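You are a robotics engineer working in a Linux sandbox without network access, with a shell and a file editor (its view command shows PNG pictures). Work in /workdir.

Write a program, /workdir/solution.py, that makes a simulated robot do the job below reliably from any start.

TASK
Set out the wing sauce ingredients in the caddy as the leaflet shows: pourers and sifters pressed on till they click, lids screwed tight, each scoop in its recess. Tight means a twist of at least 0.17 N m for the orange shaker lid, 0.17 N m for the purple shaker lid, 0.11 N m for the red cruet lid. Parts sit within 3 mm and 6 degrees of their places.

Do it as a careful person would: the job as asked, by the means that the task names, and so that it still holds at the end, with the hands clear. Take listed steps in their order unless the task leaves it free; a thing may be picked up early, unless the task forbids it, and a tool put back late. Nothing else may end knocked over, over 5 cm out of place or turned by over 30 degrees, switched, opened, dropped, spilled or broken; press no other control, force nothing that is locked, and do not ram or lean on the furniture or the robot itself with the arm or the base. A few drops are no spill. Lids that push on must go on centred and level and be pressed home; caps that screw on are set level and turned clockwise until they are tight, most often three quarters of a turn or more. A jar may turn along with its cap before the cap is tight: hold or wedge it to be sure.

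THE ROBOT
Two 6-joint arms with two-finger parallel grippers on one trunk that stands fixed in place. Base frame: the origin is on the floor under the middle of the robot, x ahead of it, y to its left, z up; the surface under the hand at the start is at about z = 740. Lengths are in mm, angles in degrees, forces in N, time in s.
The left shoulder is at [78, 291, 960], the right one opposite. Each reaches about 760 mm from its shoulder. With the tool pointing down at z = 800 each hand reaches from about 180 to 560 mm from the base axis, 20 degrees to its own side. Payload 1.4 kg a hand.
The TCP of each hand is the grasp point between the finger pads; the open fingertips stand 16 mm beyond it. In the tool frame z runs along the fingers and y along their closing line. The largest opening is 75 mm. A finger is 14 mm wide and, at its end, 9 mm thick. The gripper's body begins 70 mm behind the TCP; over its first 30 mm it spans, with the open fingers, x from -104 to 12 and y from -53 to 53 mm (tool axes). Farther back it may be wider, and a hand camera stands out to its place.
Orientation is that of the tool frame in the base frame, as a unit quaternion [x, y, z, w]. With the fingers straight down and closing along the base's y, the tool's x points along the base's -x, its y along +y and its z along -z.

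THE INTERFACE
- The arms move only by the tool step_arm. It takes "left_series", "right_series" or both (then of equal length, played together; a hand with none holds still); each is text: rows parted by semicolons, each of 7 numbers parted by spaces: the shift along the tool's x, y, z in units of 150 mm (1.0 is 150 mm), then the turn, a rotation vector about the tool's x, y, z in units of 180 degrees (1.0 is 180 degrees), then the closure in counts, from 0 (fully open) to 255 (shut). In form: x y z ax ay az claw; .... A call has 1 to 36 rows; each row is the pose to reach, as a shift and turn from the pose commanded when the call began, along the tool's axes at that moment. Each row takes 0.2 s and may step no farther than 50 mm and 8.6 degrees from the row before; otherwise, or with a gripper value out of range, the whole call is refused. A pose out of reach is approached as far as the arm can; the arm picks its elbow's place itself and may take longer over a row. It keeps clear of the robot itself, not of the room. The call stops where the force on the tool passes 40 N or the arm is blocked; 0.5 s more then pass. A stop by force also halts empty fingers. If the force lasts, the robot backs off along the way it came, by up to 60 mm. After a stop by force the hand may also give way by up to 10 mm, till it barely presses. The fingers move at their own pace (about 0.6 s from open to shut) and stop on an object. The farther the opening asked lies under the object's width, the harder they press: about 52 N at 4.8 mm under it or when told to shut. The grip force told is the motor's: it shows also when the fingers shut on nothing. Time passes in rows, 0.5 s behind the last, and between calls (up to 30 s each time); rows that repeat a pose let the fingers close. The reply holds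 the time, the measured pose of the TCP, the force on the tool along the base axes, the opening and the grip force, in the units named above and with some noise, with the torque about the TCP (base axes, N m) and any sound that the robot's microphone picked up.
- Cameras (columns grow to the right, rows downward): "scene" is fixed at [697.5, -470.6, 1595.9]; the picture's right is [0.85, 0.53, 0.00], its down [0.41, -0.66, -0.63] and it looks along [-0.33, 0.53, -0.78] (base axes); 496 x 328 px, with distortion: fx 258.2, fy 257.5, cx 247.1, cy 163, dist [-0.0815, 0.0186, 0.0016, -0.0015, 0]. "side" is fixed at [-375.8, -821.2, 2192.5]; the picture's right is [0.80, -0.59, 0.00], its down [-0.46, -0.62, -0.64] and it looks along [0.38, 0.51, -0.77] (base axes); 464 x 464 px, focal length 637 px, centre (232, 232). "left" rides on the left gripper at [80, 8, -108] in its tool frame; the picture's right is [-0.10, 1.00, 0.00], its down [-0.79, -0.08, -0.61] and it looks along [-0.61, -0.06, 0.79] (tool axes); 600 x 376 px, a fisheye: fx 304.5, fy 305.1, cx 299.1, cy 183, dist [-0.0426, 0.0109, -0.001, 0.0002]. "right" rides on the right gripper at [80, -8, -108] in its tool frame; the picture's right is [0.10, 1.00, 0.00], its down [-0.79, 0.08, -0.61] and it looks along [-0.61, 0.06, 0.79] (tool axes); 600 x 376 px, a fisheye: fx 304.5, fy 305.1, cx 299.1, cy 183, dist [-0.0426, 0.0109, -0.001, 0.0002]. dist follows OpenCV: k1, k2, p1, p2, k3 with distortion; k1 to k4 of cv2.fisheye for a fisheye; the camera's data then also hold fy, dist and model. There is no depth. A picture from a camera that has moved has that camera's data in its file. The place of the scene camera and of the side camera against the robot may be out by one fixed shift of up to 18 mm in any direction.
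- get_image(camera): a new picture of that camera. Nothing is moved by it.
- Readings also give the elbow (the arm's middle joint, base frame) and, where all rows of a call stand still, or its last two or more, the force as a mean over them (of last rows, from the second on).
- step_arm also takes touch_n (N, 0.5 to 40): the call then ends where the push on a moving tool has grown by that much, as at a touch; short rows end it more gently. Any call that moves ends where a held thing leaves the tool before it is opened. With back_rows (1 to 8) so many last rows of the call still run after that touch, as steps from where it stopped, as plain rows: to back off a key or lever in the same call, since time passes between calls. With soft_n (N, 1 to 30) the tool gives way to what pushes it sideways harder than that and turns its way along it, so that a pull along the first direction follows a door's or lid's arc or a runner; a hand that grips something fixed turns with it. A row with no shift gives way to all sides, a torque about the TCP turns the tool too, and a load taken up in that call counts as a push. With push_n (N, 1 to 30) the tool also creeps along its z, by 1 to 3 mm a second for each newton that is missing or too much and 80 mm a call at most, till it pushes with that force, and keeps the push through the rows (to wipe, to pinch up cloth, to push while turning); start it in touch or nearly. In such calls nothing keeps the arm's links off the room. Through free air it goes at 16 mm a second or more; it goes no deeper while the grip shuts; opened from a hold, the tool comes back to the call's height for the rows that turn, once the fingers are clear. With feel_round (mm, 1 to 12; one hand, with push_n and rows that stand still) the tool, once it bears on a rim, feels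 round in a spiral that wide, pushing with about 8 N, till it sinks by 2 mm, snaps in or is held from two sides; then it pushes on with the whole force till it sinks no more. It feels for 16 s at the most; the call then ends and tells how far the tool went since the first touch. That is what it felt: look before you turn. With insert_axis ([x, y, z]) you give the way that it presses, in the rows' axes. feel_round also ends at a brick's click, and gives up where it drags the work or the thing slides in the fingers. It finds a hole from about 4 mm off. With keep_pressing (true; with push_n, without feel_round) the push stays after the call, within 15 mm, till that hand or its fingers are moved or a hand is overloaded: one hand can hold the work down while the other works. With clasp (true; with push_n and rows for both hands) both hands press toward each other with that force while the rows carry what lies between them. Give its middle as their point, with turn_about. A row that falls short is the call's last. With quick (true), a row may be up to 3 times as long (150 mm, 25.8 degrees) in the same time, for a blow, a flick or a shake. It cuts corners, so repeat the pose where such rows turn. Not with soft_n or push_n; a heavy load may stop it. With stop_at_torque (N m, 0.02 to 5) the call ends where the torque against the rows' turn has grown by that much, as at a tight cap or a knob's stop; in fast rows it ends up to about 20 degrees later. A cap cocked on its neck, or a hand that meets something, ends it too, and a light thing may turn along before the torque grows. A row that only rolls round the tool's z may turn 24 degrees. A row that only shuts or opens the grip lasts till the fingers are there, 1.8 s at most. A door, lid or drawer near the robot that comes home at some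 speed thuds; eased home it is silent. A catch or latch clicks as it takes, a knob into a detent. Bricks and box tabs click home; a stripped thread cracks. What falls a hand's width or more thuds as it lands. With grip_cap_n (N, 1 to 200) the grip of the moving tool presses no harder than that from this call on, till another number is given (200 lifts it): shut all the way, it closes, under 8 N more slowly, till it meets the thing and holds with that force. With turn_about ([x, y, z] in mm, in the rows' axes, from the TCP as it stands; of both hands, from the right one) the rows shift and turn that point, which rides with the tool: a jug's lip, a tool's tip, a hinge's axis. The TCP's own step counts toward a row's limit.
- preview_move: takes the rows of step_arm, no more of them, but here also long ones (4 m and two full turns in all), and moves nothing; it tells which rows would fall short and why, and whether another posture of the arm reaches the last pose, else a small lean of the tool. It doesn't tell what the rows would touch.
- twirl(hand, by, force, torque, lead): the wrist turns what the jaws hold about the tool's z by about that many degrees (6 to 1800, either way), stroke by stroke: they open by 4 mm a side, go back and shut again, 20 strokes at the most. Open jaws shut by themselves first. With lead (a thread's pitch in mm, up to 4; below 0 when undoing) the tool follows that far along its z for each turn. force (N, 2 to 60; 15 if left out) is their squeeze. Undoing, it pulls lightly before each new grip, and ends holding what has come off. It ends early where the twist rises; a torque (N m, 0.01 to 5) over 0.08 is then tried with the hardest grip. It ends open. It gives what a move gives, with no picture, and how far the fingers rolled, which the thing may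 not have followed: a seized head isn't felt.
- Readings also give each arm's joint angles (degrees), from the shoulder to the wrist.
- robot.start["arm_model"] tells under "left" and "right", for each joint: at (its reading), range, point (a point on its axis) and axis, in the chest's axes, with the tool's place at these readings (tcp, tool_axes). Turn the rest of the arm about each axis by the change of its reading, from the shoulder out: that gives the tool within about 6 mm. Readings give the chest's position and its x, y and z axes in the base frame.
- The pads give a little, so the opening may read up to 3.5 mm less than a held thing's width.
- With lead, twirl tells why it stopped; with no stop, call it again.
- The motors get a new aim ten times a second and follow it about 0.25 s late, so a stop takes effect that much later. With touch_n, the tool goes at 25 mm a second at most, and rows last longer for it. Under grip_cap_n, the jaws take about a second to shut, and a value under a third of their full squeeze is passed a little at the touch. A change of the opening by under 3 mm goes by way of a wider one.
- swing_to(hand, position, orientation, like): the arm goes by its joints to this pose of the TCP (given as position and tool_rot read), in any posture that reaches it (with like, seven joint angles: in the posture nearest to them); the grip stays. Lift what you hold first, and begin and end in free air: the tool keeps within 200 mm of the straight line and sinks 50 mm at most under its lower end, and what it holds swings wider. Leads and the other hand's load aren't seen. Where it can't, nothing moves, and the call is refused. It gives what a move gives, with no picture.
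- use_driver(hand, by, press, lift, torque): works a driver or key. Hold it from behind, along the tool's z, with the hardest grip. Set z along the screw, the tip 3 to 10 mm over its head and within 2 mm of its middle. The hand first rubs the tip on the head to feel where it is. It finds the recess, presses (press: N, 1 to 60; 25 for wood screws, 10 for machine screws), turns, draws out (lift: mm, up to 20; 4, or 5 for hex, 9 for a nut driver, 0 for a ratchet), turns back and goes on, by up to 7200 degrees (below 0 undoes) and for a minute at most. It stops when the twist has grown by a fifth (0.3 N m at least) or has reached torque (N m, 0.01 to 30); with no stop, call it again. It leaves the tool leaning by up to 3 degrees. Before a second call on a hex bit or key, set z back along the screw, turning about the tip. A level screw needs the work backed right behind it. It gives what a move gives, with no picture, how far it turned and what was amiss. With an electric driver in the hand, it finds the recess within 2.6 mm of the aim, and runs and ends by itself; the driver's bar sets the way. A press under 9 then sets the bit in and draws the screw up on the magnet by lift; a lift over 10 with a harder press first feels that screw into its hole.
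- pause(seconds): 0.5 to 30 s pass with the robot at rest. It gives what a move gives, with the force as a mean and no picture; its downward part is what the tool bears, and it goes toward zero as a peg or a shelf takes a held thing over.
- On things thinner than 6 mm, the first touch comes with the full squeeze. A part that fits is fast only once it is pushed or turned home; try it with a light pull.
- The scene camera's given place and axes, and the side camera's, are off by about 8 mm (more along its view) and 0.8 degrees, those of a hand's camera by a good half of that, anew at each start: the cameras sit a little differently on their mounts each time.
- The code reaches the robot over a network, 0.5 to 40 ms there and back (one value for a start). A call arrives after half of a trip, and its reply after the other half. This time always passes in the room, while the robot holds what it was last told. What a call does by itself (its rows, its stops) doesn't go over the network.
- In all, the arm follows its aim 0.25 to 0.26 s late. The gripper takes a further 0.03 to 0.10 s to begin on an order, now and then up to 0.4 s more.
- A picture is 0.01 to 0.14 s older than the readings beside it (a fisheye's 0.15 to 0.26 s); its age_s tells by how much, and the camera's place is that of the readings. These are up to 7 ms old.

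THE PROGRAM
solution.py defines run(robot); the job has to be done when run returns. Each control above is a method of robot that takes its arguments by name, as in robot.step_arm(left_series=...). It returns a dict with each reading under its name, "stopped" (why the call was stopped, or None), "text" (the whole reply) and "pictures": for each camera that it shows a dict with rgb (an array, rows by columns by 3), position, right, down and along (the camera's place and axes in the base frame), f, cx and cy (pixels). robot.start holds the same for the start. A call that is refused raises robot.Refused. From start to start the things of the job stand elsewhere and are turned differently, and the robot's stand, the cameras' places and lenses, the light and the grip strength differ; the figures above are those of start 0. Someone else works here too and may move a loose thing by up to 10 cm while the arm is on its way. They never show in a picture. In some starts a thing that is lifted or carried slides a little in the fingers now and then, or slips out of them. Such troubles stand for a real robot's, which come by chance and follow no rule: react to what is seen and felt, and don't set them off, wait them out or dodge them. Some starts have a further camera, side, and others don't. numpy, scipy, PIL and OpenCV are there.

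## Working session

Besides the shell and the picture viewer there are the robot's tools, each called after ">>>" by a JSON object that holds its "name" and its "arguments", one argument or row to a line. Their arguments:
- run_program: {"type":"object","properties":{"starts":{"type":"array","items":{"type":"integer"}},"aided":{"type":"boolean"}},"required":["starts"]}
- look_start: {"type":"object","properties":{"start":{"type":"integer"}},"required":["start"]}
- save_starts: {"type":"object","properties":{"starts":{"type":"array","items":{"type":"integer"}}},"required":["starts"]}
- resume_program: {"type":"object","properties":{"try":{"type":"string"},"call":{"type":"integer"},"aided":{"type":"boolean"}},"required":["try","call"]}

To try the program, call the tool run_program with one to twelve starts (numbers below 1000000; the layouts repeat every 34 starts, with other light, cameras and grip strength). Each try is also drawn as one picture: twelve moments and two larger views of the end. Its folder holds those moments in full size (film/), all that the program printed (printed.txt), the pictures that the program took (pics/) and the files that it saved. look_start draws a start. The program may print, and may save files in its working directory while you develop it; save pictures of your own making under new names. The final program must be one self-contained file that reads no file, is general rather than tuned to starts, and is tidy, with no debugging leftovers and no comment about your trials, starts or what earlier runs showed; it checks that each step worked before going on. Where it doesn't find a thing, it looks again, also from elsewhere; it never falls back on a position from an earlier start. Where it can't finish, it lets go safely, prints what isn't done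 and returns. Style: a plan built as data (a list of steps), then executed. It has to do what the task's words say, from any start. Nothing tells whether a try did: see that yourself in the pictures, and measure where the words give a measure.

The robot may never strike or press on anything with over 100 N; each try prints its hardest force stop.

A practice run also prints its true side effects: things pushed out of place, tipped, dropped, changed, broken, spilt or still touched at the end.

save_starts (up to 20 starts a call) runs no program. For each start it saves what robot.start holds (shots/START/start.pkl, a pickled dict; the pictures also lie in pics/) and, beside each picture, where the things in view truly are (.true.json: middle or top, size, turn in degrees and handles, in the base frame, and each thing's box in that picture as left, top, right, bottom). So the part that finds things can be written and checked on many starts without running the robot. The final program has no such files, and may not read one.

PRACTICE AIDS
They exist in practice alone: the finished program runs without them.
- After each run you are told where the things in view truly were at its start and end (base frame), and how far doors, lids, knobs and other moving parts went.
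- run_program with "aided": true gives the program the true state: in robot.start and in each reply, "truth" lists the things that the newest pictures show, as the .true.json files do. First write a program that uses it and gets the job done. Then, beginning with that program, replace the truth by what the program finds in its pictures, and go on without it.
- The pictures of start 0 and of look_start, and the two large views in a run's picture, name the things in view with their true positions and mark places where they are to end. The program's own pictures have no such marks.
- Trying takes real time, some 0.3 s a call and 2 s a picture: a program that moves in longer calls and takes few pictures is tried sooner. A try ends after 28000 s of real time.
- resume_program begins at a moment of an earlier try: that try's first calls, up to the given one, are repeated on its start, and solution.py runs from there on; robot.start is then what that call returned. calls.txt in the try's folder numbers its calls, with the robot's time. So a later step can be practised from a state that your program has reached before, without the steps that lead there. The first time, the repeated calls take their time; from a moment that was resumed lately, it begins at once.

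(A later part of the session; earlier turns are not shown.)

```bash
cd /workdir && cat src/00_geometry.py src/01_vision.py
```

```text
"""Sets out the wing sauce caddy as its leaflet shows.

Both arms are first calibrated against the caddy with their hand cameras. Every thing is then
found in the pictures by fitting a model of its edges, and the steps of PLAN are carried out,
each one checked and tried again where it did not work. Lengths are in mm, angles in degrees.
"""
from copy import copy
from dataclasses import dataclass, field, replace

import cv2
import numpy as np
from scipy.fft import fft2, ifft2
from scipy.ndimage import gaussian_filter
from scipy.sparse.csgraph import dijkstra
from scipy.spatial.transform import Rotation

# ---------------------------------------------------------------------------- geometry

TABLE_Z = 740.0
UP = np.array([0.0, 0.0, 1.0])


def axis_turn(axis, angle):
    """Rotation about x (0), y (1) or z (2); takes arrays of angles too."""
    a = np.radians(angle)
    i, j = (axis + 1) % 3, (axis + 2) % 3
    rot = np.zeros(np.shape(a) + (3, 3))
    rot[..., axis, axis] = 1
    rot[..., i, i] = rot[..., j, j] = np.cos(a)
    rot[..., j, i] = np.sin(a)
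    rot[..., i, j] = -np.sin(a)
    return rot


def rx(angle):
    return axis_turn(0, angle)


def ry(angle):
    return axis_turn(1, angle)


def rz(angle):
    return axis_turn(2, angle)


def turn(vector):
    vector = np.asarray(vector, float)
    flat = Rotation.from_rotvec(np.radians(vector.reshape(-1, 3))).as_matrix()
    return flat.reshape(vector.shape[:-1] + (3, 3))


def turn_vector(rot):
    flat = Rotation.from_matrix(rot.reshape(-1, 3, 3)).as_rotvec(degrees=True)
    return flat.reshape(rot.shape[:-2] + (3,))


def pose(rot=np.eye(3), place=(0.0, 0.0, 0.0)):
    place = np.asarray(place, float)
    out = np.zeros(np.broadcast_shapes(rot.shape[:-2], place.shape[:-1]) + (4, 4))
    out[..., :3, :3], out[..., :3, 3], out[..., 3, 3] = rot, place, 1
    return out


def shift(x, y, z):
    return pose(place=(x, y, z))


def rotate(rot, vector):
    return (rot @ np.asarray(vector, float)[..., None])[..., 0]


def inverse(frame):
    back = np.swapaxes(frame[..., :3, :3], -1, -2)
    return pose(back, -rotate(back, frame[..., :3, 3]))


def apply(frame, points):
    """Points (n x 3, or one) seen through a frame, or through each of many frames."""
    points = np.asarray(points, float)
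    if points.ndim == 1:
        return frame[..., :3, :3] @ points + frame[..., :3, 3]
    return points @ np.swapaxes(frame[..., :3, :3], -1, -2) + frame[..., None, :3, 3]


def twist(frame):
    return np.concatenate([frame[..., :3, 3], turn_vector(frame[..., :3, :3])], -1)


def from_twist(six):
    six = np.asarray(six, float)
    return pose(turn(six[..., 3:]), six[..., :3])


def norm(vector):
    return np.linalg.norm(vector, axis=-1)


def unit(vector):
    return vector / (norm(vector)[..., None] + 1e-12)


def wrap(angle, period=360.0):
    return (angle + period / 2) % period - period / 2


def yaw_of(frame):
    return np.degrees(np.arctan2(frame[..., 1, 0] - frame[..., 0, 1], frame[..., 0, 0] + frame[..., 1, 1]))


def lean_of(frame):
    return np.degrees(np.arccos(np.clip(frame[..., 2, 2], -1, 1)))


def upright(frame):
    return pose(rz(yaw_of(frame)), frame[..., :3, 3])


def between(start, end, count):
    """Poses on the straight way from start (left out) to end."""
    part = np.arange(1, count + 1)[:, None] / count
    swing = turn_vector(start[:3, :3].T @ end[:3, :3])
    return pose(start[:3, :3] @ turn(part * swing), start[:3, 3] + part * (end[:3, 3] - start[:3, 3]))


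# ---------------------------------------------------------------------------- kinematics

SIDE = {"left": 1.0, "right": -1.0}
DOWN = np.diag([-1.0, 1.0, -1.0])
JOINT_LOW = np.array([-148.0, -88.0, 2.0, -88.0, 2.0, -118.0])
JOINT_HIGH = np.array([173.0, 118.0, 175.0, 88.0, 178.0, 118.0])
UPPER_ARM, FOREARM, WRIST, HAND = (0, 0, 264.0), (245.0, 0, 60.0), (0, 0, -74.0), (-44.0, 0, -166.3)


def shoulder(hand):
    return np.array([60.0, 300.0 * SIDE[hand], 960.0])


def forward(hand, q):
    """Tool pose at these joint angles, and the places of shoulder, elbow and both wrist joints."""
    q, side = np.asarray(q, float), SIDE[hand]
    rot = rz(-side * q[..., 0])
    chain = [shoulder(hand) + rot @ [20.0, 0, 0]]
    for angle, link in ((q[..., 1], UPPER_ARM), (q[..., 2] - 90, FOREARM), (q[..., 3] - 90, WRIST)):
        rot = rot @ ry(angle)
        chain.append(chain[-1] + rot @ link)
    rot = rot @ rx(side * (q[..., 4] - 90)) @ rz(side * q[..., 5])
    return pose(rot @ DOWN, chain[-1] + rot @ HAND), np.stack(chain, -2)


def joints_for(hand, tool):
    """Joint angles of a tool pose with the elbow up; NaN where it is too far."""
    side = SIDE[hand]
    wrist = apply(tool, HAND) - shoulder(hand)
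    pan = np.degrees(np.arctan2(wrist[..., 1], wrist[..., 0]))
    rot = rz(-pan) @ tool[..., :3, :3] @ DOWN
    pitch = np.arctan2(rot[..., 0, 2], rot[..., 2, 2])
    out = np.hypot(wrist[..., 0], wrist[..., 1]) - 20 - WRIST[2] * np.sin(pitch)
    up = wrist[..., 2] - WRIST[2] * np.cos(pitch)
    upper, fore = UPPER_ARM[2], np.hypot(FOREARM[0], FOREARM[2])
    cosine = (out ** 2 + up ** 2 - upper ** 2 - fore ** 2) / (2 * upper * fore)
    bend = np.arccos(np.where(np.abs(cosine) <= 1, cosine, np.nan))
    lift = np.degrees(np.arctan2(out, up) - np.arctan2(fore * np.sin(bend), upper + fore * np.cos(bend)))
    elbow = np.degrees(bend + np.arctan2(FOREARM[2], FOREARM[0]))
    sideways = -np.degrees(np.arcsin(np.clip(rot[..., 1, 2], -1, 1)))
    roll = np.degrees(np.arctan2(rot[..., 1, 0], rot[..., 1, 1]))
    return np.stack([-side * pan, lift, elbow, np.degrees(pitch) + 180 - lift - elbow,
                     90 + side * sideways, side * roll], -1)


def tool_pose(place, heading, tilt):
    """The tool with a level closing line, its fingers leaning by tilt toward the heading."""
    return pose(rz(heading) @ ry(-np.asarray(tilt, float)) @ DOWN, place)


def bearing(hand, place):
    away = np.asarray(place)[..., :2] - shoulder(hand)[:2]
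    return np.degrees(np.arctan2(away[..., 1], away[..., 0]))


def nominal_mount(hand):
    """Where a hand's camera is said to be, in the tool's frame."""
    side = SIDE[hand]
    return pose(rz(5.61 * side) @ ry(-37.74) @ rz(90), (79.7, 7.8 * side, -108.3))

# ---------------------------------------------------------------------------- pictures


def sample(image, uv, mode=cv2.INTER_LINEAR):
    """Image values at the pixel places uv (... x 2); zero outside."""
    flat = np.asarray(uv, np.float32).reshape(-1, 2)
    count = len(flat)
    flat = np.concatenate([flat, np.zeros((-count % 1024 or 1024 * (count == 0), 2), np.float32)])
    values = cv2.remap(image, flat.reshape(-1, 1024, 2), None, mode)
    return values.reshape((-1,) + image.shape[2:])[:count].reshape(np.shape(uv)[:-1] + image.shape[2:])


class Shot:
    """One picture of a hand's fisheye camera."""

    def __init__(self, picture, hand, opening=75.0):
        self.hand, self.opening = hand, opening
        self.rgb = picture["rgb"].astype(np.float32)
        self.focal = np.array([picture["f"], picture["fy"]])
        self.centre = np.array([picture["cx"], picture["cy"]])
        self.dist = np.array(picture["dist"], float)
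        axes = Rotation.from_matrix(np.array([picture[k] for k in ("right", "down", "along")], float).T)
        self.camera = pose(axes.as_matrix(), picture["position"])
        self.joints = joints_for(hand, self.camera @ inverse(nominal_mount(hand)))
        rows, columns = np.indices(self.rgb.shape[:2])
        self.lit = np.hypot(columns - self.centre[0], rows - self.centre[1]) < 1.02 * self.focal[0]
        self.lit[:2] = self.lit[-2:] = self.lit[:, :2] = self.lit[:, -2:] = False
        self.clear = self.lit.astype(np.uint8)
        self._slopes = {}

    def project(self, points):
        """Pixels of points given in the camera's frame."""
        radius = np.hypot(points[..., 0], points[..., 1]) + 1e-9
        angle = np.arctan2(radius, points[..., 2])
        bent = angle * (1 + np.polyval(np.r_[self.dist[::-1], 0], np.minimum(angle, 1.6) ** 2))
        return points[..., :2] * (bent / radius)[..., None] * self.focal + self.centre

    def rays(self, uv):
        flat = (np.asarray(uv, float) - self.centre) / self.focal
        angle = bent = norm(flat) + 1e-9
        for _ in range(6):
            angle = bent / (1 + np.polyval(np.r_[self.dist[::-1], 0], angle ** 2))
        return np.concatenate([flat * (np.sin(angle) / bent)[..., None], np.cos(angle)[..., None]], -1)

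    def pixels(self, points):
        """Pixels of points given in the base frame."""
        return self.project((points - self.camera[:3, 3]) @ self.camera[:3, :3])

    def on_plane(self, uv, height):
        """Where the rays of these pixels meet a level plane."""
        rays = self.rays(uv) @ self.camera[:3, :3].T
        return self.camera[:3, 3] + rays * ((height - self.camera[2, 3]) / np.minimum(rays[..., 2], -1e-3))[..., None]

    def slopes(self, blur):
        """Colour gradients along columns and rows, as parts of the local brightness."""
        if blur not in self._slopes:
            soft = cv2.GaussianBlur(self.rgb, (0, 0), blur)
            level = cv2.GaussianBlur(self.rgb.mean(2), (0, 0), blur + 1)[..., None] + 25
            self._slopes[blur] = [cv2.Sobel(soft, cv2.CV_32F, dx, 1 - dx, scale=(blur + 0.6) / 8) / level
                                  for dx in (1, 0)]
        return self._slopes[blur]

    def forget(self):
        self._slopes = {}


@dataclass
class Edges:
    """Sample points on a model's edges: place, direction, the way inward, colour step and weight."""
    places: np.ndarray
    along: np.ndarray
    inward: np.ndarray
    step: np.ndarray
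    weight: np.ndarray

    def __getitem__(self, chosen):
        return Edges(*(column[chosen] for column in vars(self).values()))

    def __len__(self):
        return len(self.places)

    @staticmethod
    def of(places, along, inward, step=(0, 0, 0), weight=1.0):
        """A step of zero stands for any change of colour."""
        full = [np.broadcast_to(np.asarray(v, float), places.shape) for v in (along, inward, step)]
        return Edges(places, *full[:2], unit(full[2]), np.broadcast_to(weight, len(places)))

    @staticmethod
    def join(parts):
        return Edges(*(np.concatenate(columns) for columns in zip(*(vars(p).values() for p in parts))))


@dataclass
class Fit:
    """A model's pose in the camera's frame and how well the picture bears it out."""
    frame: np.ndarray
    information: np.ndarray
    support: float
    seen: float
    surprise: float


def edge_pixels(shot, edges, frame):
    """Pixels of the edge points, their inward normals and how they move with the model's twist."""
    uv = shot.project(apply(frame, edges.places))
    tangent = shot.project(apply(frame, edges.places + 0.01 * edges.along)) - uv
    inward = shot.project(apply(frame, edges.places + 0.01 * edges.inward)) - uv
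    normal = unit(tangent[:, ::-1] * [1, -1])
    normal *= np.where((normal * inward).sum(1) < 0, -1, 1)[:, None]
    moved = shot.project(apply(frame @ from_twist(0.01 * np.eye(6)), edges.places))
    return uv, normal, (moved - uv).transpose(1, 2, 0) / 0.01


def edge_strength(shot, blur, uv, normal, step):
    """How strongly the picture shows each edge (last but one axis of uv) at these pixels."""
    by_column, by_row = (sample(slope, uv) for slope in shot.slopes(blur))
    nx, ny = normal[:, :1].astype(np.float32), normal[:, 1:].astype(np.float32)
    across, along = by_column * nx + by_row * ny, by_row * nx - by_column * ny
    size = np.sqrt(np.einsum("...k,...k->...", across, across))
    strength = np.where(step.any(1), np.einsum("...nk,nk->...n", across, step.astype(np.float32)), size)
    return np.maximum(strength - 0.5 * np.sqrt(np.einsum("...k,...k->...", along, along)), 0)


def nearest_edges(shot, uv, normal, step, reach):
    """Offsets along the normals to the best edge within reach, and the strengths there."""
    offsets = np.arange(-reach - 0.5, reach + 0.51, 0.5)
    strength = edge_strength(shot, 0.7, uv + offsets[:, None, None] * normal, normal, step)
    before, here, after = strength[:-2], strength[1:-1], strength[2:]
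    peak = (here >= before) & (here > after)
    merit = peak * here / (here + EDGE_STRENGTH) * np.exp(-0.7 * (offsets[1:-1, None] / reach) ** 2)
    best, index = merit.argmax(0), np.arange(len(uv))
    found = merit[best, index] > 0
    offsets = offsets[1:-1][best]
    low, middle, high = edge_strength(shot, 0.7, uv + (offsets + [[-1], [0], [1]])[..., None] * normal, normal, step)
    fine = np.clip(0.5 * (low - high) / np.minimum(low - 2 * middle + high, -1e-6), -0.5, 0.5)
    return offsets + fine, here[best, index] * found


EDGE_STRENGTH = 0.06


def search(shot, edges, frame, root, rng):
    """The twist, within the spread whose root is given, that lays the edges best on the picture's."""
    edges = edges[::1 + len(edges) // 160]
    uv, normal, motion = edge_pixels(shot, edges, frame)
    motion = (motion @ root).astype(np.float32)
    across = np.einsum("nd,ndk->nk", normal, motion)
    if np.sqrt((across ** 2).sum(1).mean()) < 0.7:
        return np.zeros(6)
    mean, spread, best = np.zeros(6), 1.2 * np.eye(6), np.zeros(6)
    for count in (1500, 700, 500, 400, 300):
        pixels = np.sqrt(((across @ spread) ** 2).sum(1).mean())
        blur = 0.7 if pixels < 3 else 1.5 if pixels < 9 else 2.5
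        tries = np.vstack([best, mean + rng.standard_normal((count, 6)) @ spread.T]).astype(np.float32)
        at = (tries @ motion.reshape(-1, 6).T).reshape(len(tries), -1, 2) + uv.astype(np.float32)
        strength = edge_strength(shot, blur, at, normal, edges.step)
        shown = np.where(sample(shot.clear, at, cv2.INTER_NEAREST), strength / (strength + EDGE_STRENGTH), 0.25)
        merit = shown @ edges.weight / edges.weight.sum() - 0.004 * (tries ** 2).sum(1)
        order = np.argsort(-merit)[:count // 25]
        best, mean = tries[order[0]], tries[order[:6]].mean(0)
        spread = np.linalg.cholesky(np.cov(tries[order].T) + 0.1 * spread @ spread.T)
        if pixels < 0.8:
            break
    return root @ best


def locate(shot, model, frame, sigma, hidden=None):
    """Fits a model, expected at frame (camera's frame) within sigma, to the edges in a picture.

    sigma holds six deviations (shift and turn in the model's axes) or their covariance. model
    gives its edges as seen from an eye; hidden tells which points (camera's frame) are covered.
    """
    covariance = np.diag(np.square(sigma)) if np.ndim(sigma) == 1 else sigma
    prior, root, expected = np.linalg.inv(covariance), np.linalg.cholesky(covariance), frame

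    def in_view(at):
        edges = model(inverse(at)[:3, 3])
        points = apply(at, edges.places)
        clear = sample(shot.clear, shot.project(points), cv2.INTER_NEAREST) > 0
        if hidden is not None:
            clear &= ~hidden(points)
        return edges[clear], edges.weight[clear].sum() / max(edges.weight.sum(), 1e-9)

    for stage, reach in enumerate((None, 2.5, 2.0, 1.5, 1.5)):
        edges, seen = in_view(frame)
        if len(edges) < 10:
            return Fit(expected, np.zeros((6, 6)), 0.0, 0.0, 0.0)
        if reach is None:
            frame = frame @ from_twist(search(shot, edges, frame, root, np.random.default_rng(stage)))
            continue
        uv, normal, motion = edge_pixels(shot, edges, frame)
        slope = np.einsum("nd,ndk->nk", normal, motion)
        offset, strength = nearest_edges(shot, uv, normal, edges.step, reach)
        trust = strength / (strength + EDGE_STRENGTH)
        away, change = twist(inverse(expected) @ frame), np.zeros(6)
        for scale in (reach / 2, 0.7, 0.5, 0.5):
            weight = 2.0 * edges.weight * trust ** 2 / (1 + ((offset - slope @ change) / scale) ** 2)
            information = slope.T @ (slope * weight[:, None])
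            change = np.linalg.solve(information + prior, slope.T @ (weight * offset) - prior @ away)
        frame = frame @ from_twist(change)
    agrees = np.minimum(2 * trust, 1) * np.exp(-0.5 * ((offset - slope @ change) / 0.8) ** 2)
    away = twist(inverse(expected) @ frame)
    return Fit(frame, information, float(agrees @ edges.weight / edges.weight.sum()), float(seen),
               float(np.sqrt(away @ prior @ away)))



class Grid:
    """A level raster over the table; its rows go with x, its columns with y."""

    def __init__(self, x_low, x_high, y_low, y_high, pitch):
        self.origin, self.pitch = np.array([x_low, y_low], float), pitch
        self.shape = (int((x_high - x_low) / pitch), int((y_high - y_low) / pitch))
        self.xy = self.origin + pitch * np.stack(np.indices(self.shape), -1)

    def at(self, height):
        return np.concatenate([self.xy, np.full(self.shape + (1,), height)], -1)

    def view(self, shot, height):
        """The picture as it lies on the plane at this height, and where it shows that plane."""
        uv = shot.pixels(self.at(height))
        return sample(shot.rgb, uv), sample(shot.clear, uv, cv2.INTER_NEAREST)

    def peaks(self, score, apart, count):
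        """Cells of the highest scores, each the best within some distance."""
        size = 2 * int(apart / self.pitch) + 1
        cells = np.argwhere(score >= cv2.dilate(score, np.ones((size, size), np.uint8)))
        return [tuple(cell) for cell in cells[np.argsort(-score[tuple(cells.T)])[:count]]]


def edge_field(colours, clear):
    """Edges as complex numbers: twice their direction, and a size that saturates."""
    soft = cv2.GaussianBlur(colours, (0, 0), 0.7)
    level = cv2.GaussianBlur(colours.mean(2), (0, 0), 2) + 25
    slope = cv2.Sobel(soft, cv2.CV_32F, 0, 1) + 1j * cv2.Sobel(soft, cv2.CV_32F, 1, 0)
    field = (slope ** 2).sum(2) / (8 * level) ** 2
    return field / (np.abs(field) + EDGE_STRENGTH ** 2) * cv2.erode(clear, np.ones((5, 5), np.uint8))


def sweep(shot, edges, grid, height, yaws, blur, count):
    """The likeliest (score, frame) for a model of level edges that stands on a plane."""
    levels = np.unique(edges.places[:, 2])
    fields = [edge_field(*grid.view(shot, height + level)) for level in levels]
    spectra = [fft2(gaussian_filter(field, blur)) for field in fields]
    scores = []
    for yaw in yaws:
        cells = np.round(edges.places @ rz(yaw).T / grid.pitch).astype(int)[:, :2] % grid.shape
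        inward = edges.inward @ rz(yaw).T
        phase, total = edges.weight * (inward[:, 0] + 1j * inward[:, 1]) ** 2, 0
        for level, spectrum in zip(levels, spectra):
            pattern, chosen = np.zeros(grid.shape, np.complex64), edges.places[:, 2] == level
            np.add.at(pattern, tuple(cells[chosen].T), phase[chosen])
            total = total + spectrum * fft2(pattern).conj()
        scores.append(ifft2(total).real / edges.weight.sum())
    score, turned = np.max(scores, 0), np.argmax(scores, 0)
    return [(score[cell], pose(rz(yaws[turned[cell]]), np.r_[grid.xy[cell], height]))
            for cell in grid.peaks(score, 12, count)]
```

```bash
cd /workdir && cat src/02_shapes.py src/02t_things.py src/03_calibration.py
```

```text
# ---------------------------------------------------------------------------- shapes


@dataclass(frozen=True)
class Block:
    """An upright prism with rounded corners; its foot is narrower all round by taper."""
    width: float
    depth: float
    corner: float
    low: float
    high: float
    x: float = 0.0
    y: float = 0.0
    taper: float = 0.0

    def distance(self, points):
        """Signed distance of points from the block."""
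        height = points[..., 2]
        over_x = np.abs(points[..., 0] - self.x) - self.width / 2 + self.corner
        over_y = np.abs(points[..., 1] - self.y) - self.depth / 2 + self.corner
        side = np.hypot(np.maximum(over_x, 0), np.maximum(over_y, 0)) - self.corner
        side += np.minimum(np.maximum(over_x, over_y), 0)
        if self.taper:
            side += self.taper * np.clip((self.high - height) / (self.high - self.low), 0, 1)
        level = np.maximum(self.low - height, height - self.high)
        return np.hypot(np.maximum(side, 0), np.maximum(level, 0)) + np.minimum(np.maximum(side, level), 0)

    def outline(self, count):
        """Points spread evenly round the top face, and their outward normals."""
        a, b = self.width / 2 - self.corner, self.depth / 2 - self.corner
        arc = np.pi / 2 * self.corner + 1e-6
        marks = np.cumsum([0, 2 * b, arc, 2 * a, arc, 2 * b, arc, 2 * a, arc]) + 1e-9 * np.arange(9)
        way = (np.arange(count) + 0.5) / count * marks[-1]
        angle = np.interp(way, marks, np.pi / 2 * np.array([0, 0, 1, 1, 2, 2, 3, 3, 4]))
        normal = np.stack([np.cos(angle), np.sin(angle), 0 * angle], -1)
        core = np.stack([np.interp(way, marks, a * np.array([1, 1, 1, -1, -1, -1, -1, 1, 1])) + self.x,
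                         np.interp(way, marks, b * np.array([-1, 1, 1, 1, 1, -1, -1, -1, -1])) + self.y,
                         np.full(count, self.high)], -1)
        return core + self.corner * normal, normal

    def rim(self, count, step=(0, 0, 0), weight=1.0):
        places, normal = self.outline(count)
        return Edges.of(places, np.cross(UP, normal), -normal, step, weight)

    def foot(self, count, eye, step=(0, 0, 0), weight=1.0):
        """The part of the lower edge that faces the eye."""
        places, normal = self.outline(count)
        places = places - self.taper * normal - (self.high - self.low) * UP
        return Edges.of(places, np.cross(UP, normal), -normal, step, weight)[self.facing(count, eye) > 0]

    def facing(self, count, eye):
        places, normal = self.outline(count)
        return ((eye - places) * (normal - UP * self.taper / (self.high - self.low))).sum(1)

    def limbs(self, count, eye, step=(0, 0, 0), weight=1.0):
        """The upright edges of the silhouette."""
        places, normal = self.outline(120)
        facing = self.facing(120, eye) > 0
        turning = np.flatnonzero(facing != np.roll(facing, 1))
        down = -self.taper * normal[turning] - (self.high - self.low) * UP
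        part = np.linspace(0.12, 0.88, count)[:, None, None]
        return Edges.of((places[turning] + part * down).reshape(-1, 3), np.tile(unit(down), (count, 1)),
                        np.tile(-normal[turning], (count, 1)), step, weight)

    def crosses(self, eye, points, margin=0.0, beyond=False):
        """Whether the block lies between the eye and each point (or on the ray behind it)."""
        way = points - eye
        rise = np.where(np.abs(way[:, 2]) < 1e-6, 1e-6, way[:, 2])
        ends = (np.array([[self.low - margin], [self.high + margin]]) - eye[2]) / rise
        near, far = np.clip(np.sort(ends, 0), *((1, 3) if beyond else (0, 1)))
        part = near + np.linspace(0.02, 0.98, 10)[:, None] * (far - near)
        return (far > near) & (self.distance(eye + part[..., None] * way).min(0) < margin)


def disc(diameter, low, high, **more):
    return Block(diameter, diameter, diameter / 2, low, high, **more)


def square(side, corner, low, high, **more):
    return Block(side, side, corner, low, high, **more)


# The caddy's frame: origin under its middle, x along the row of wells, y toward the wells.
DECK_Z, RIM_Z, STEP_Y, WELL_Y, LABEL_Y, BOWL_Y, FOOT_Y = 18.0, 33.8, 40.0, 74.2, 31.3, -1.8, -95.8
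COLUMNS = (-125.9, -63.9, -2.9, 63.1, 129.1)
CADDY_BLOCKS = (Block(324, 220, 0, 0, DECK_Z), Block(324, 70, 0, 0, RIM_Z, y=75))
WELLS = tuple(square(side, corner, 0, RIM_Z, x=x, y=WELL_Y) for x, side, corner in
              zip(COLUMNS, (43.6, 48.7, 43.9, 52.7, 46.8), (21.8, 24.35, 7, 7, 7)))
LABELS = tuple(Block(56.6, 13.8, 0, 0, DECK_Z, x=x, y=LABEL_Y) for x in COLUMNS)
LABEL_STEPS = ((-1, -0.3, 0.5), (-1, -0.2, 0), (-0.5, -1, -0.5), (-1, -0.9, 0.3), (-0.5, -1, -0.5))
RECESSES = tuple(disc(size, 0, DECK_Z, x=x, y=y) for x, bowl in zip(COLUMNS[1:], (33.4, 24.5, 29.2, 40.8))
                 for size, y in ((bowl, BOWL_Y), (12.0, FOOT_Y)))
DARKER = (-1, -1, -0.6)


def caddy_edges(eye):
    parts = [label.rim(28, step) for label, step in zip(LABELS, LABEL_STEPS)]
    parts += [well.rim(28, DARKER) for well in WELLS]
    parts += [recess.rim(18 if recess.width > 20 else 10, DARKER) for recess in RECESSES]
    deck = CADDY_BLOCKS[0].rim(90, weight=0.5)
    parts += [deck[deck.places[:, 1] < STEP_Y], CADDY_BLOCKS[1].rim(70, weight=0.5)]
    edges = Edges.join(parts)
    return edges[(edges.places[:, 2] > DECK_Z) | ~CADDY_BLOCKS[1].crosses(eye, edges.places, 0.7)]


# A finger's outline in the tool's frame, y counted outward from its pad.
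FINGER_FRONT = np.array([[6.5, 2.3, 15.45], [7.05, 6.45, -10.7], [7.5, 23.15, -52.45]])
FINGER_BACK = np.array([[-7.0, 0, 15.5], [-17.7, 0, 3.3], [-52.9, 1.7, -40.0]])
FINGER_ROOT = np.array([[9, 0, -62], [9, 25, -62], [-70, 0, -62], [-70, 25, -62], [-20, 23, -48]])


def on_finger(points, side, opening):
    return (points + [-0.5, opening / 2, -3.4]) * [1, side, 1]


def finger_edges(opening):
    parts = []
    for side in (-1, 1):
        front, back = on_finger(FINGER_FRONT, side, opening), on_finger(FINGER_BACK, side, opening)
        for line, count, inward in ((front[:2], 12, -side), (front[1:], 14, -side), (back[:2], 5, side),
                                    (back[1:], 17, side)):
            places = line[0] + np.linspace(0.1, 0.8 if inward == side else 0.9, count)[:, None] * (line[1] - line[0])
            parts.append(Edges.of(places, unit(line[1] - line[0]), (0, inward, 0), (-1, -1, -1)))
        tip = on_finger(np.array([[7.0, 0.7, 15.7]]), side, opening)
        parts.append(Edges.of(tip, (0, 1, 0), (0, 0, -1), (-1, -1, -1), 4.0))
    return Edges.join(parts)


def gripper_hulls(opening):
    """Corner points of the convex pieces of the gripper that its camera sees."""
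    front, back = FINGER_FRONT, FINGER_BACK
    pieces = [np.vstack([front[:2], back[:2], [[7, 0, 16], [7, 0, -11], [-29, 0, -11]]]),
              np.vstack([front[1:], back[2:], FINGER_ROOT, [[7, 0, -11], [-29, 0, -11]]])]
    hulls = [on_finger(piece, side, opening) for piece in pieces for side in (-1, 1)]
    bar = np.array([[x, y, z] for x in (9, -20) for y in (-40, 25) for z in (-60, -70)])
    body = np.array([[x, y, z] for x in (12, -60) for y in (-54, 54) for z in (-70, -95)])
    return hulls + [on_finger(bar, -1, opening), body]

@dataclass(frozen=True)
class Kind:
    """What is known of a thing beforehand. Its frame has its origin under its upright axis."""
    name: str
    family: str
    drawn: tuple
    solids: tuple
    grip_width: float
    grip_low: float
    period: float = 0.0

    @property
    def top(self):
        return max(block.high for block in self.solids)

    def edges(self, eye):
        """drawn lists blocks, each with the weights of its rim, its sides and its foot."""
        parts = []
        for block, rim, sides, foot in self.drawn:
            around = 4 * int(np.clip((block.width + block.depth) / 7, 3, 11))
            upward = int(np.clip((block.high - block.low) / 4 + 1, 2, 10))
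            own = Edges.join([block.rim(around, weight=rim), block.limbs(upward, eye, weight=sides),
                              block.foot(around, eye, weight=foot)])
            own = own[own.weight > 0]
            for other, _, solid, _ in self.drawn:
                if self.family != "bottle" and solid and other.high > block.high:
                    own = own[~other.crosses(eye, own.places, -0.3)]
            parts.append(own)
        return Edges.join(parts)


def cruet(name, side, corner, neck, bore, heights):
    fill, shoulder_z, neck_z, top = heights
    tube = disc(neck, neck_z, top)
    drawn = ((tube, 1, 1, 1), (disc(bore, 0, top), 0.4, 0, 0), (square(side - 3.8, corner - 1.9, 4, fill), 1, 1, 0.6))
    solids = (square(side, corner, 0, shoulder_z), disc(neck, shoulder_z, neck_z, taper=(neck - side) / 2), tube)
    return Kind(name, "bottle", drawn, solids, neck, neck_z + 2, 0 if 2 * corner == side else 90)


def shaker(name, side, mouth, ring, fill, top):
    drawn = ((disc(mouth, top - 8, top), 1, 1, 0), (disc(mouth - 4, 0, top), 0.6, 0, 0),
             (disc(ring, top - 16, top - 8), 0.5, 1, 1), (square(side - 4, 7.6, 5, fill), 1, 1, 0.6))
    solids = (square(side, 9, 0, top - 22), disc(ring, 0, top - 8), disc(mouth, 0, top))
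    return Kind(name, "bottle", drawn, solids, ring, top - 15, 90)


def pourer(name, size):
    collar, spout = disc(size, 0, 13.8), disc(14.6, 13.8, 29.2)
    return Kind(name, "pourer", ((collar, 1, 1, 1), (spout, 1, 1, 0), (disc(10.4, 0, 29.2), 1, 0, 0)),
                (collar, spout), size, 2.5)


def cap(name, family, size, top, grip_low):
    body = disc(size, 0, top)
    return Kind(name, family, ((body, 1, 1, 1),), (body,), size, grip_low)


def scoop(name, size, top):
    bowl, peg = disc(size, 0, top, taper=size / 10), disc(8, 0, 10, y=FOOT_Y - BOWL_Y)
    start = size / 2 + 9.6
    handle = Block(12.5, 101.5 - start, 3, 10.5, 15.2, y=-(101.5 + start) / 2)
    return Kind(name, "scoop", ((bowl, 1, 1, 1), (handle, 1, 0, 1)), (bowl, handle, peg), 12.5, 5.0, 360)


KINDS = {kind.name: kind for kind in (
    cruet("soy cruet", 41, 20.5, 19.3, 14.5, (78.2, 84, 101, 122)),
    cruet("vinegar cruet", 46, 23, 24.7, 19.8, (78.6, 84, 101, 126)),
    cruet("maple cruet", 44.5, 9, 23.1, 18.4, (85.7, 92, 108, 128)),
    shaker("ginger shaker", 42, 29.7, 36.1, 61.2, 88), shaker("garlic shaker", 50.5, 37.4, 43.4, 66.8, 94),
    pourer("blue pourer", 26), pourer("beige pourer", 31.8),
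    cap("yellow sifter", "sifter", 35.1, 8.6, 1.5), cap("white sifter", "sifter", 42.5, 8.6, 1.5),
    cap("red cruet lid", "lid", 29.4, 16.5, 4), cap("orange shaker lid", "lid", 42.4, 19.3, 5),
    cap("purple shaker lid", "lid", 50.5, 19.3, 5),
    scoop("half teaspoon scoop", 22.2, 11.6), scoop("teaspoon scoop", 27.5, 13.2),
    scoop("half tablespoon scoop", 31.6, 15.0), scoop("tablespoon scoop", 39.6, 19.0))}
# ---------------------------------------------------------------------------- calibration

# How the true arm may differ from its readings: (count, deviation) of each kind of error.
ARM_ERRORS = {"base_shift": (3, 5.0), "base_lean": (2, 0.8), "zero": (6, 2.0), "sag": (3, 0.8), "slack": (6, 0.12),
              "length": (3, 0.7), "lens_shift": (3, 4.0), "lens_turn": (3, 0.35), "drift": (6, 0.07)}
ERROR_SIGMA = np.concatenate([[sigma] * count for count, sigma in ARM_ERRORS.values()])
ERROR_SPLITS = np.cumsum([count for count, _ in ARM_ERRORS.values()])[:-1]


def true_camera(hand, q, play, errors):
    """Where a hand's camera truly is at these joint readings; play is the side each gear lies on."""
    e, side = dict(zip(ARM_ERRORS, np.split(errors, ERROR_SPLITS, -1))), SIDE[hand]
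    tool, chain = forward(hand, q)
    elbow, wrist, gripper = (norm((place - chain[..., 0, :])[..., :2])
                             for place in (chain[..., 1, :], chain[..., 2, :], apply(tool, (-44, 0, -110))))
    elbow = elbow * np.sign(q[..., 1])
    levers = np.stack([(gripper + 0.9 * wrist + 1.2 * elbow) / 1000, (gripper + 0.9 * wrist - 1.9 * elbow) / 500,
                       (gripper - wrist) / 100], -1)
    q = q + e["zero"] + e["slack"] * play + e["drift"]
    q[..., 1:4] += e["sag"] * levers
    rot = rx(e["base_lean"][..., 0]) @ ry(e["base_lean"][..., 1]) @ rz(-side * q[..., 0])
    place = shoulder(hand) + e["base_shift"] + rot @ [20.0, 0, 0]
    for k, (angle, link) in enumerate(((q[..., 1], UPPER_ARM), (q[..., 2] - 90, FOREARM), (q[..., 3] - 90, WRIST))):
        rot = rot @ ry(angle)
        place = place + rot @ link + e["length"][..., k:k + 1] * (rot @ unit(np.array(link)))
    rot = rot @ rx(side * (q[..., 4] - 90)) @ rz(side * q[..., 5])
    return pose(rot @ DOWN, place + rot @ HAND) @ nominal_mount(hand) @ pose(turn(e["lens_turn"]), e["lens_shift"])


class Calibration:
    """A Kalman filter over both arms' errors and the caddy's place, fed by pictures of the caddy."""

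    def __init__(self):
        size = len(ERROR_SIGMA)
        self.part = {hand: slice(k * size, (k + 1) * size) for k, hand in enumerate(SIDE)}
        self.sigma = np.r_[ERROR_SIGMA, ERROR_SIGMA, 300.0, 300.0, 90.0]
        self.state, self.covariance = np.zeros(len(self.sigma)), np.diag(self.sigma ** 2)
        self.mount = {hand: nominal_mount(hand) for hand in SIDE}
        self.last = {}

    @staticmethod
    def _caddy(state):
        return pose(rz(state[..., -1]), np.stack([state[..., -3], state[..., -2], TABLE_Z + 0 * state[..., -1]], -1))

    @property
    def caddy(self):
        return self._caddy(self.state)

    def camera(self, hand, q, play):
        return true_camera(hand, q, play, self.state[self.part[hand]])

    def tool(self, hand, q, play):
        return self.camera(hand, q, play) @ inverse(self.mount[hand])

    def travel(self, hand, q):
        """The small errors that no model explains fade and come anew as the arm moves."""
        moved = np.abs(q - self.last.get(hand, q))
        keep = np.exp(-moved / 8 - norm(moved) / 40)
        drift = np.arange(self.part[hand].stop - 6, self.part[hand].stop)
        self.state[drift] *= keep
        self.covariance[drift] *= keep[:, None]
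        self.covariance[:, drift] *= keep
        self.covariance[drift, drift] += (1 - keep ** 2) * self.sigma[drift] ** 2 + 0.01 ** 2
        self.last[hand] = q

    def loosen(self, shift_by, turn_by):
        """The caddy may have moved by about this much."""
        self.covariance[-3:, -3:] += np.diag(np.square([shift_by, shift_by, turn_by]))

    def _view(self, shot, around):
        """The caddy in the camera's frame at a state, and how its twist goes with the state."""
        states = around + np.vstack([np.zeros(len(around)), 1e-3 * np.eye(len(around))])
        views = inverse(true_camera(shot.hand, shot.joints, shot.play, states[:, self.part[shot.hand]]))
        views = views @ self._caddy(states)
        return views[0], twist(inverse(views[0]) @ views[1:]).T / 1e-3

    def expect(self, shot):
        self.travel(shot.hand, shot.joints)
        view, slope = self._view(shot, self.state)
        return view, slope @ self.covariance @ slope.T

    def update(self, shot, fit, around=None):
        self.travel(shot.hand, shot.joints)
        around = self.state if around is None else around
        view, slope = self._view(shot, around)
        miss = twist(inverse(view) @ fit.frame) - slope @ (self.state - around)
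        noise = 2 * np.linalg.inv(fit.information + 1e-4 * np.eye(6))
        gain = self.covariance @ slope.T @ np.linalg.inv(slope @ self.covariance @ slope.T + noise)
        self.state = self.state + gain @ miss
        self.covariance = self.covariance - gain @ slope @ self.covariance
        self.covariance = (self.covariance + self.covariance.T) / 2

    def start_over(self, sightings):
        """Solves anew from (shot, fit) pairs, however far the arms are out."""
        caddy = sightings[0][0].camera @ sightings[0][1].frame
        around = np.r_[np.zeros(len(self.sigma) - 3), caddy[:2, 3], yaw_of(caddy)]
        for _ in range(3):
            self.state = np.r_[np.zeros(len(around) - 3), around[-3:]]
            self.covariance, self.last = np.diag(self.sigma ** 2), {}
            for shot, fit in sightings:
                self.update(shot, fit, around)
            around = self.state


def cover_gripper(shot, mount, margin=2.5):
    """Marks the pixels that the hand's own gripper covers."""
    shot.clear = shot.lit.astype(np.uint8)
    part = np.linspace(0, 1, 5)[:, None, None, None]
    for hull in gripper_hulls(shot.opening):
        points = (hull[:, None] + part * (hull[None] - hull[:, None])).reshape(-1, 3)
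        corners = cv2.convexHull(np.round(8 * shot.project(apply(inverse(mount), points))).astype(np.int32))
        cv2.fillConvexPoly(shot.clear, corners, 0, shift=3)
        cv2.polylines(shot.clear, [corners], True, 0, int(2 * margin), shift=3)


def find_mount(shots):
    """The camera's true place on the gripper, from the fingers' outlines in some of its pictures."""
    nominal, total, moment = nominal_mount(shots[0].hand), np.zeros((6, 6)), np.zeros(6)
    sigma = np.array([5, 4, 5, 0.3, 0.3, 0.3])
    shots = [copy(shot) for shot in shots]
    for shot in shots:
        shot.clear = shot.lit.astype(np.uint8)
    fits = [locate(shot, lambda eye: finger_edges(shot.opening), inverse(nominal), sigma) for shot in shots]
    best = max(fit.support for fit in fits)
    for fit in fits:
        if fit.support > best - 0.12:
            total += fit.information
            moment += fit.information @ twist(nominal @ fit.frame)
    return inverse(from_twist(np.linalg.solve(total + 1e-6 * np.eye(6), moment))) @ nominal


def find_caddy(shot, hidden=None):
    """Looks for the caddy anywhere in a picture, even before the arm is calibrated."""
    grid, best = Grid(60, 830, -270, 500, 3.0), None
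    edges = caddy_edges(np.array([0, 0, 1000.0]))
    for _, frame in sweep(shot, edges, grid, TABLE_Z, np.arange(0, 360, 4), 1.5, 6):
        frame = inverse(shot.camera) @ frame
        ray = unit(inverse(frame)[:3, 3])
        covariance = np.diag(np.square([4, 4, 4, 3, 3, 2.0]))
        covariance[:3, :3] += 15 ** 2 * np.outer(ray, ray)
        for part in (1, 0.5, 0.2):
            fit = locate(shot, caddy_edges, frame, part * covariance, hidden)
            frame = fit.frame
        if fit.seen > 0.35 and (best is None or fit.support > best.support):
            best = fit
        if best is not None and best.support > 0.72:
            break
    return best if best is not None and best.support > 0.6 else None
```

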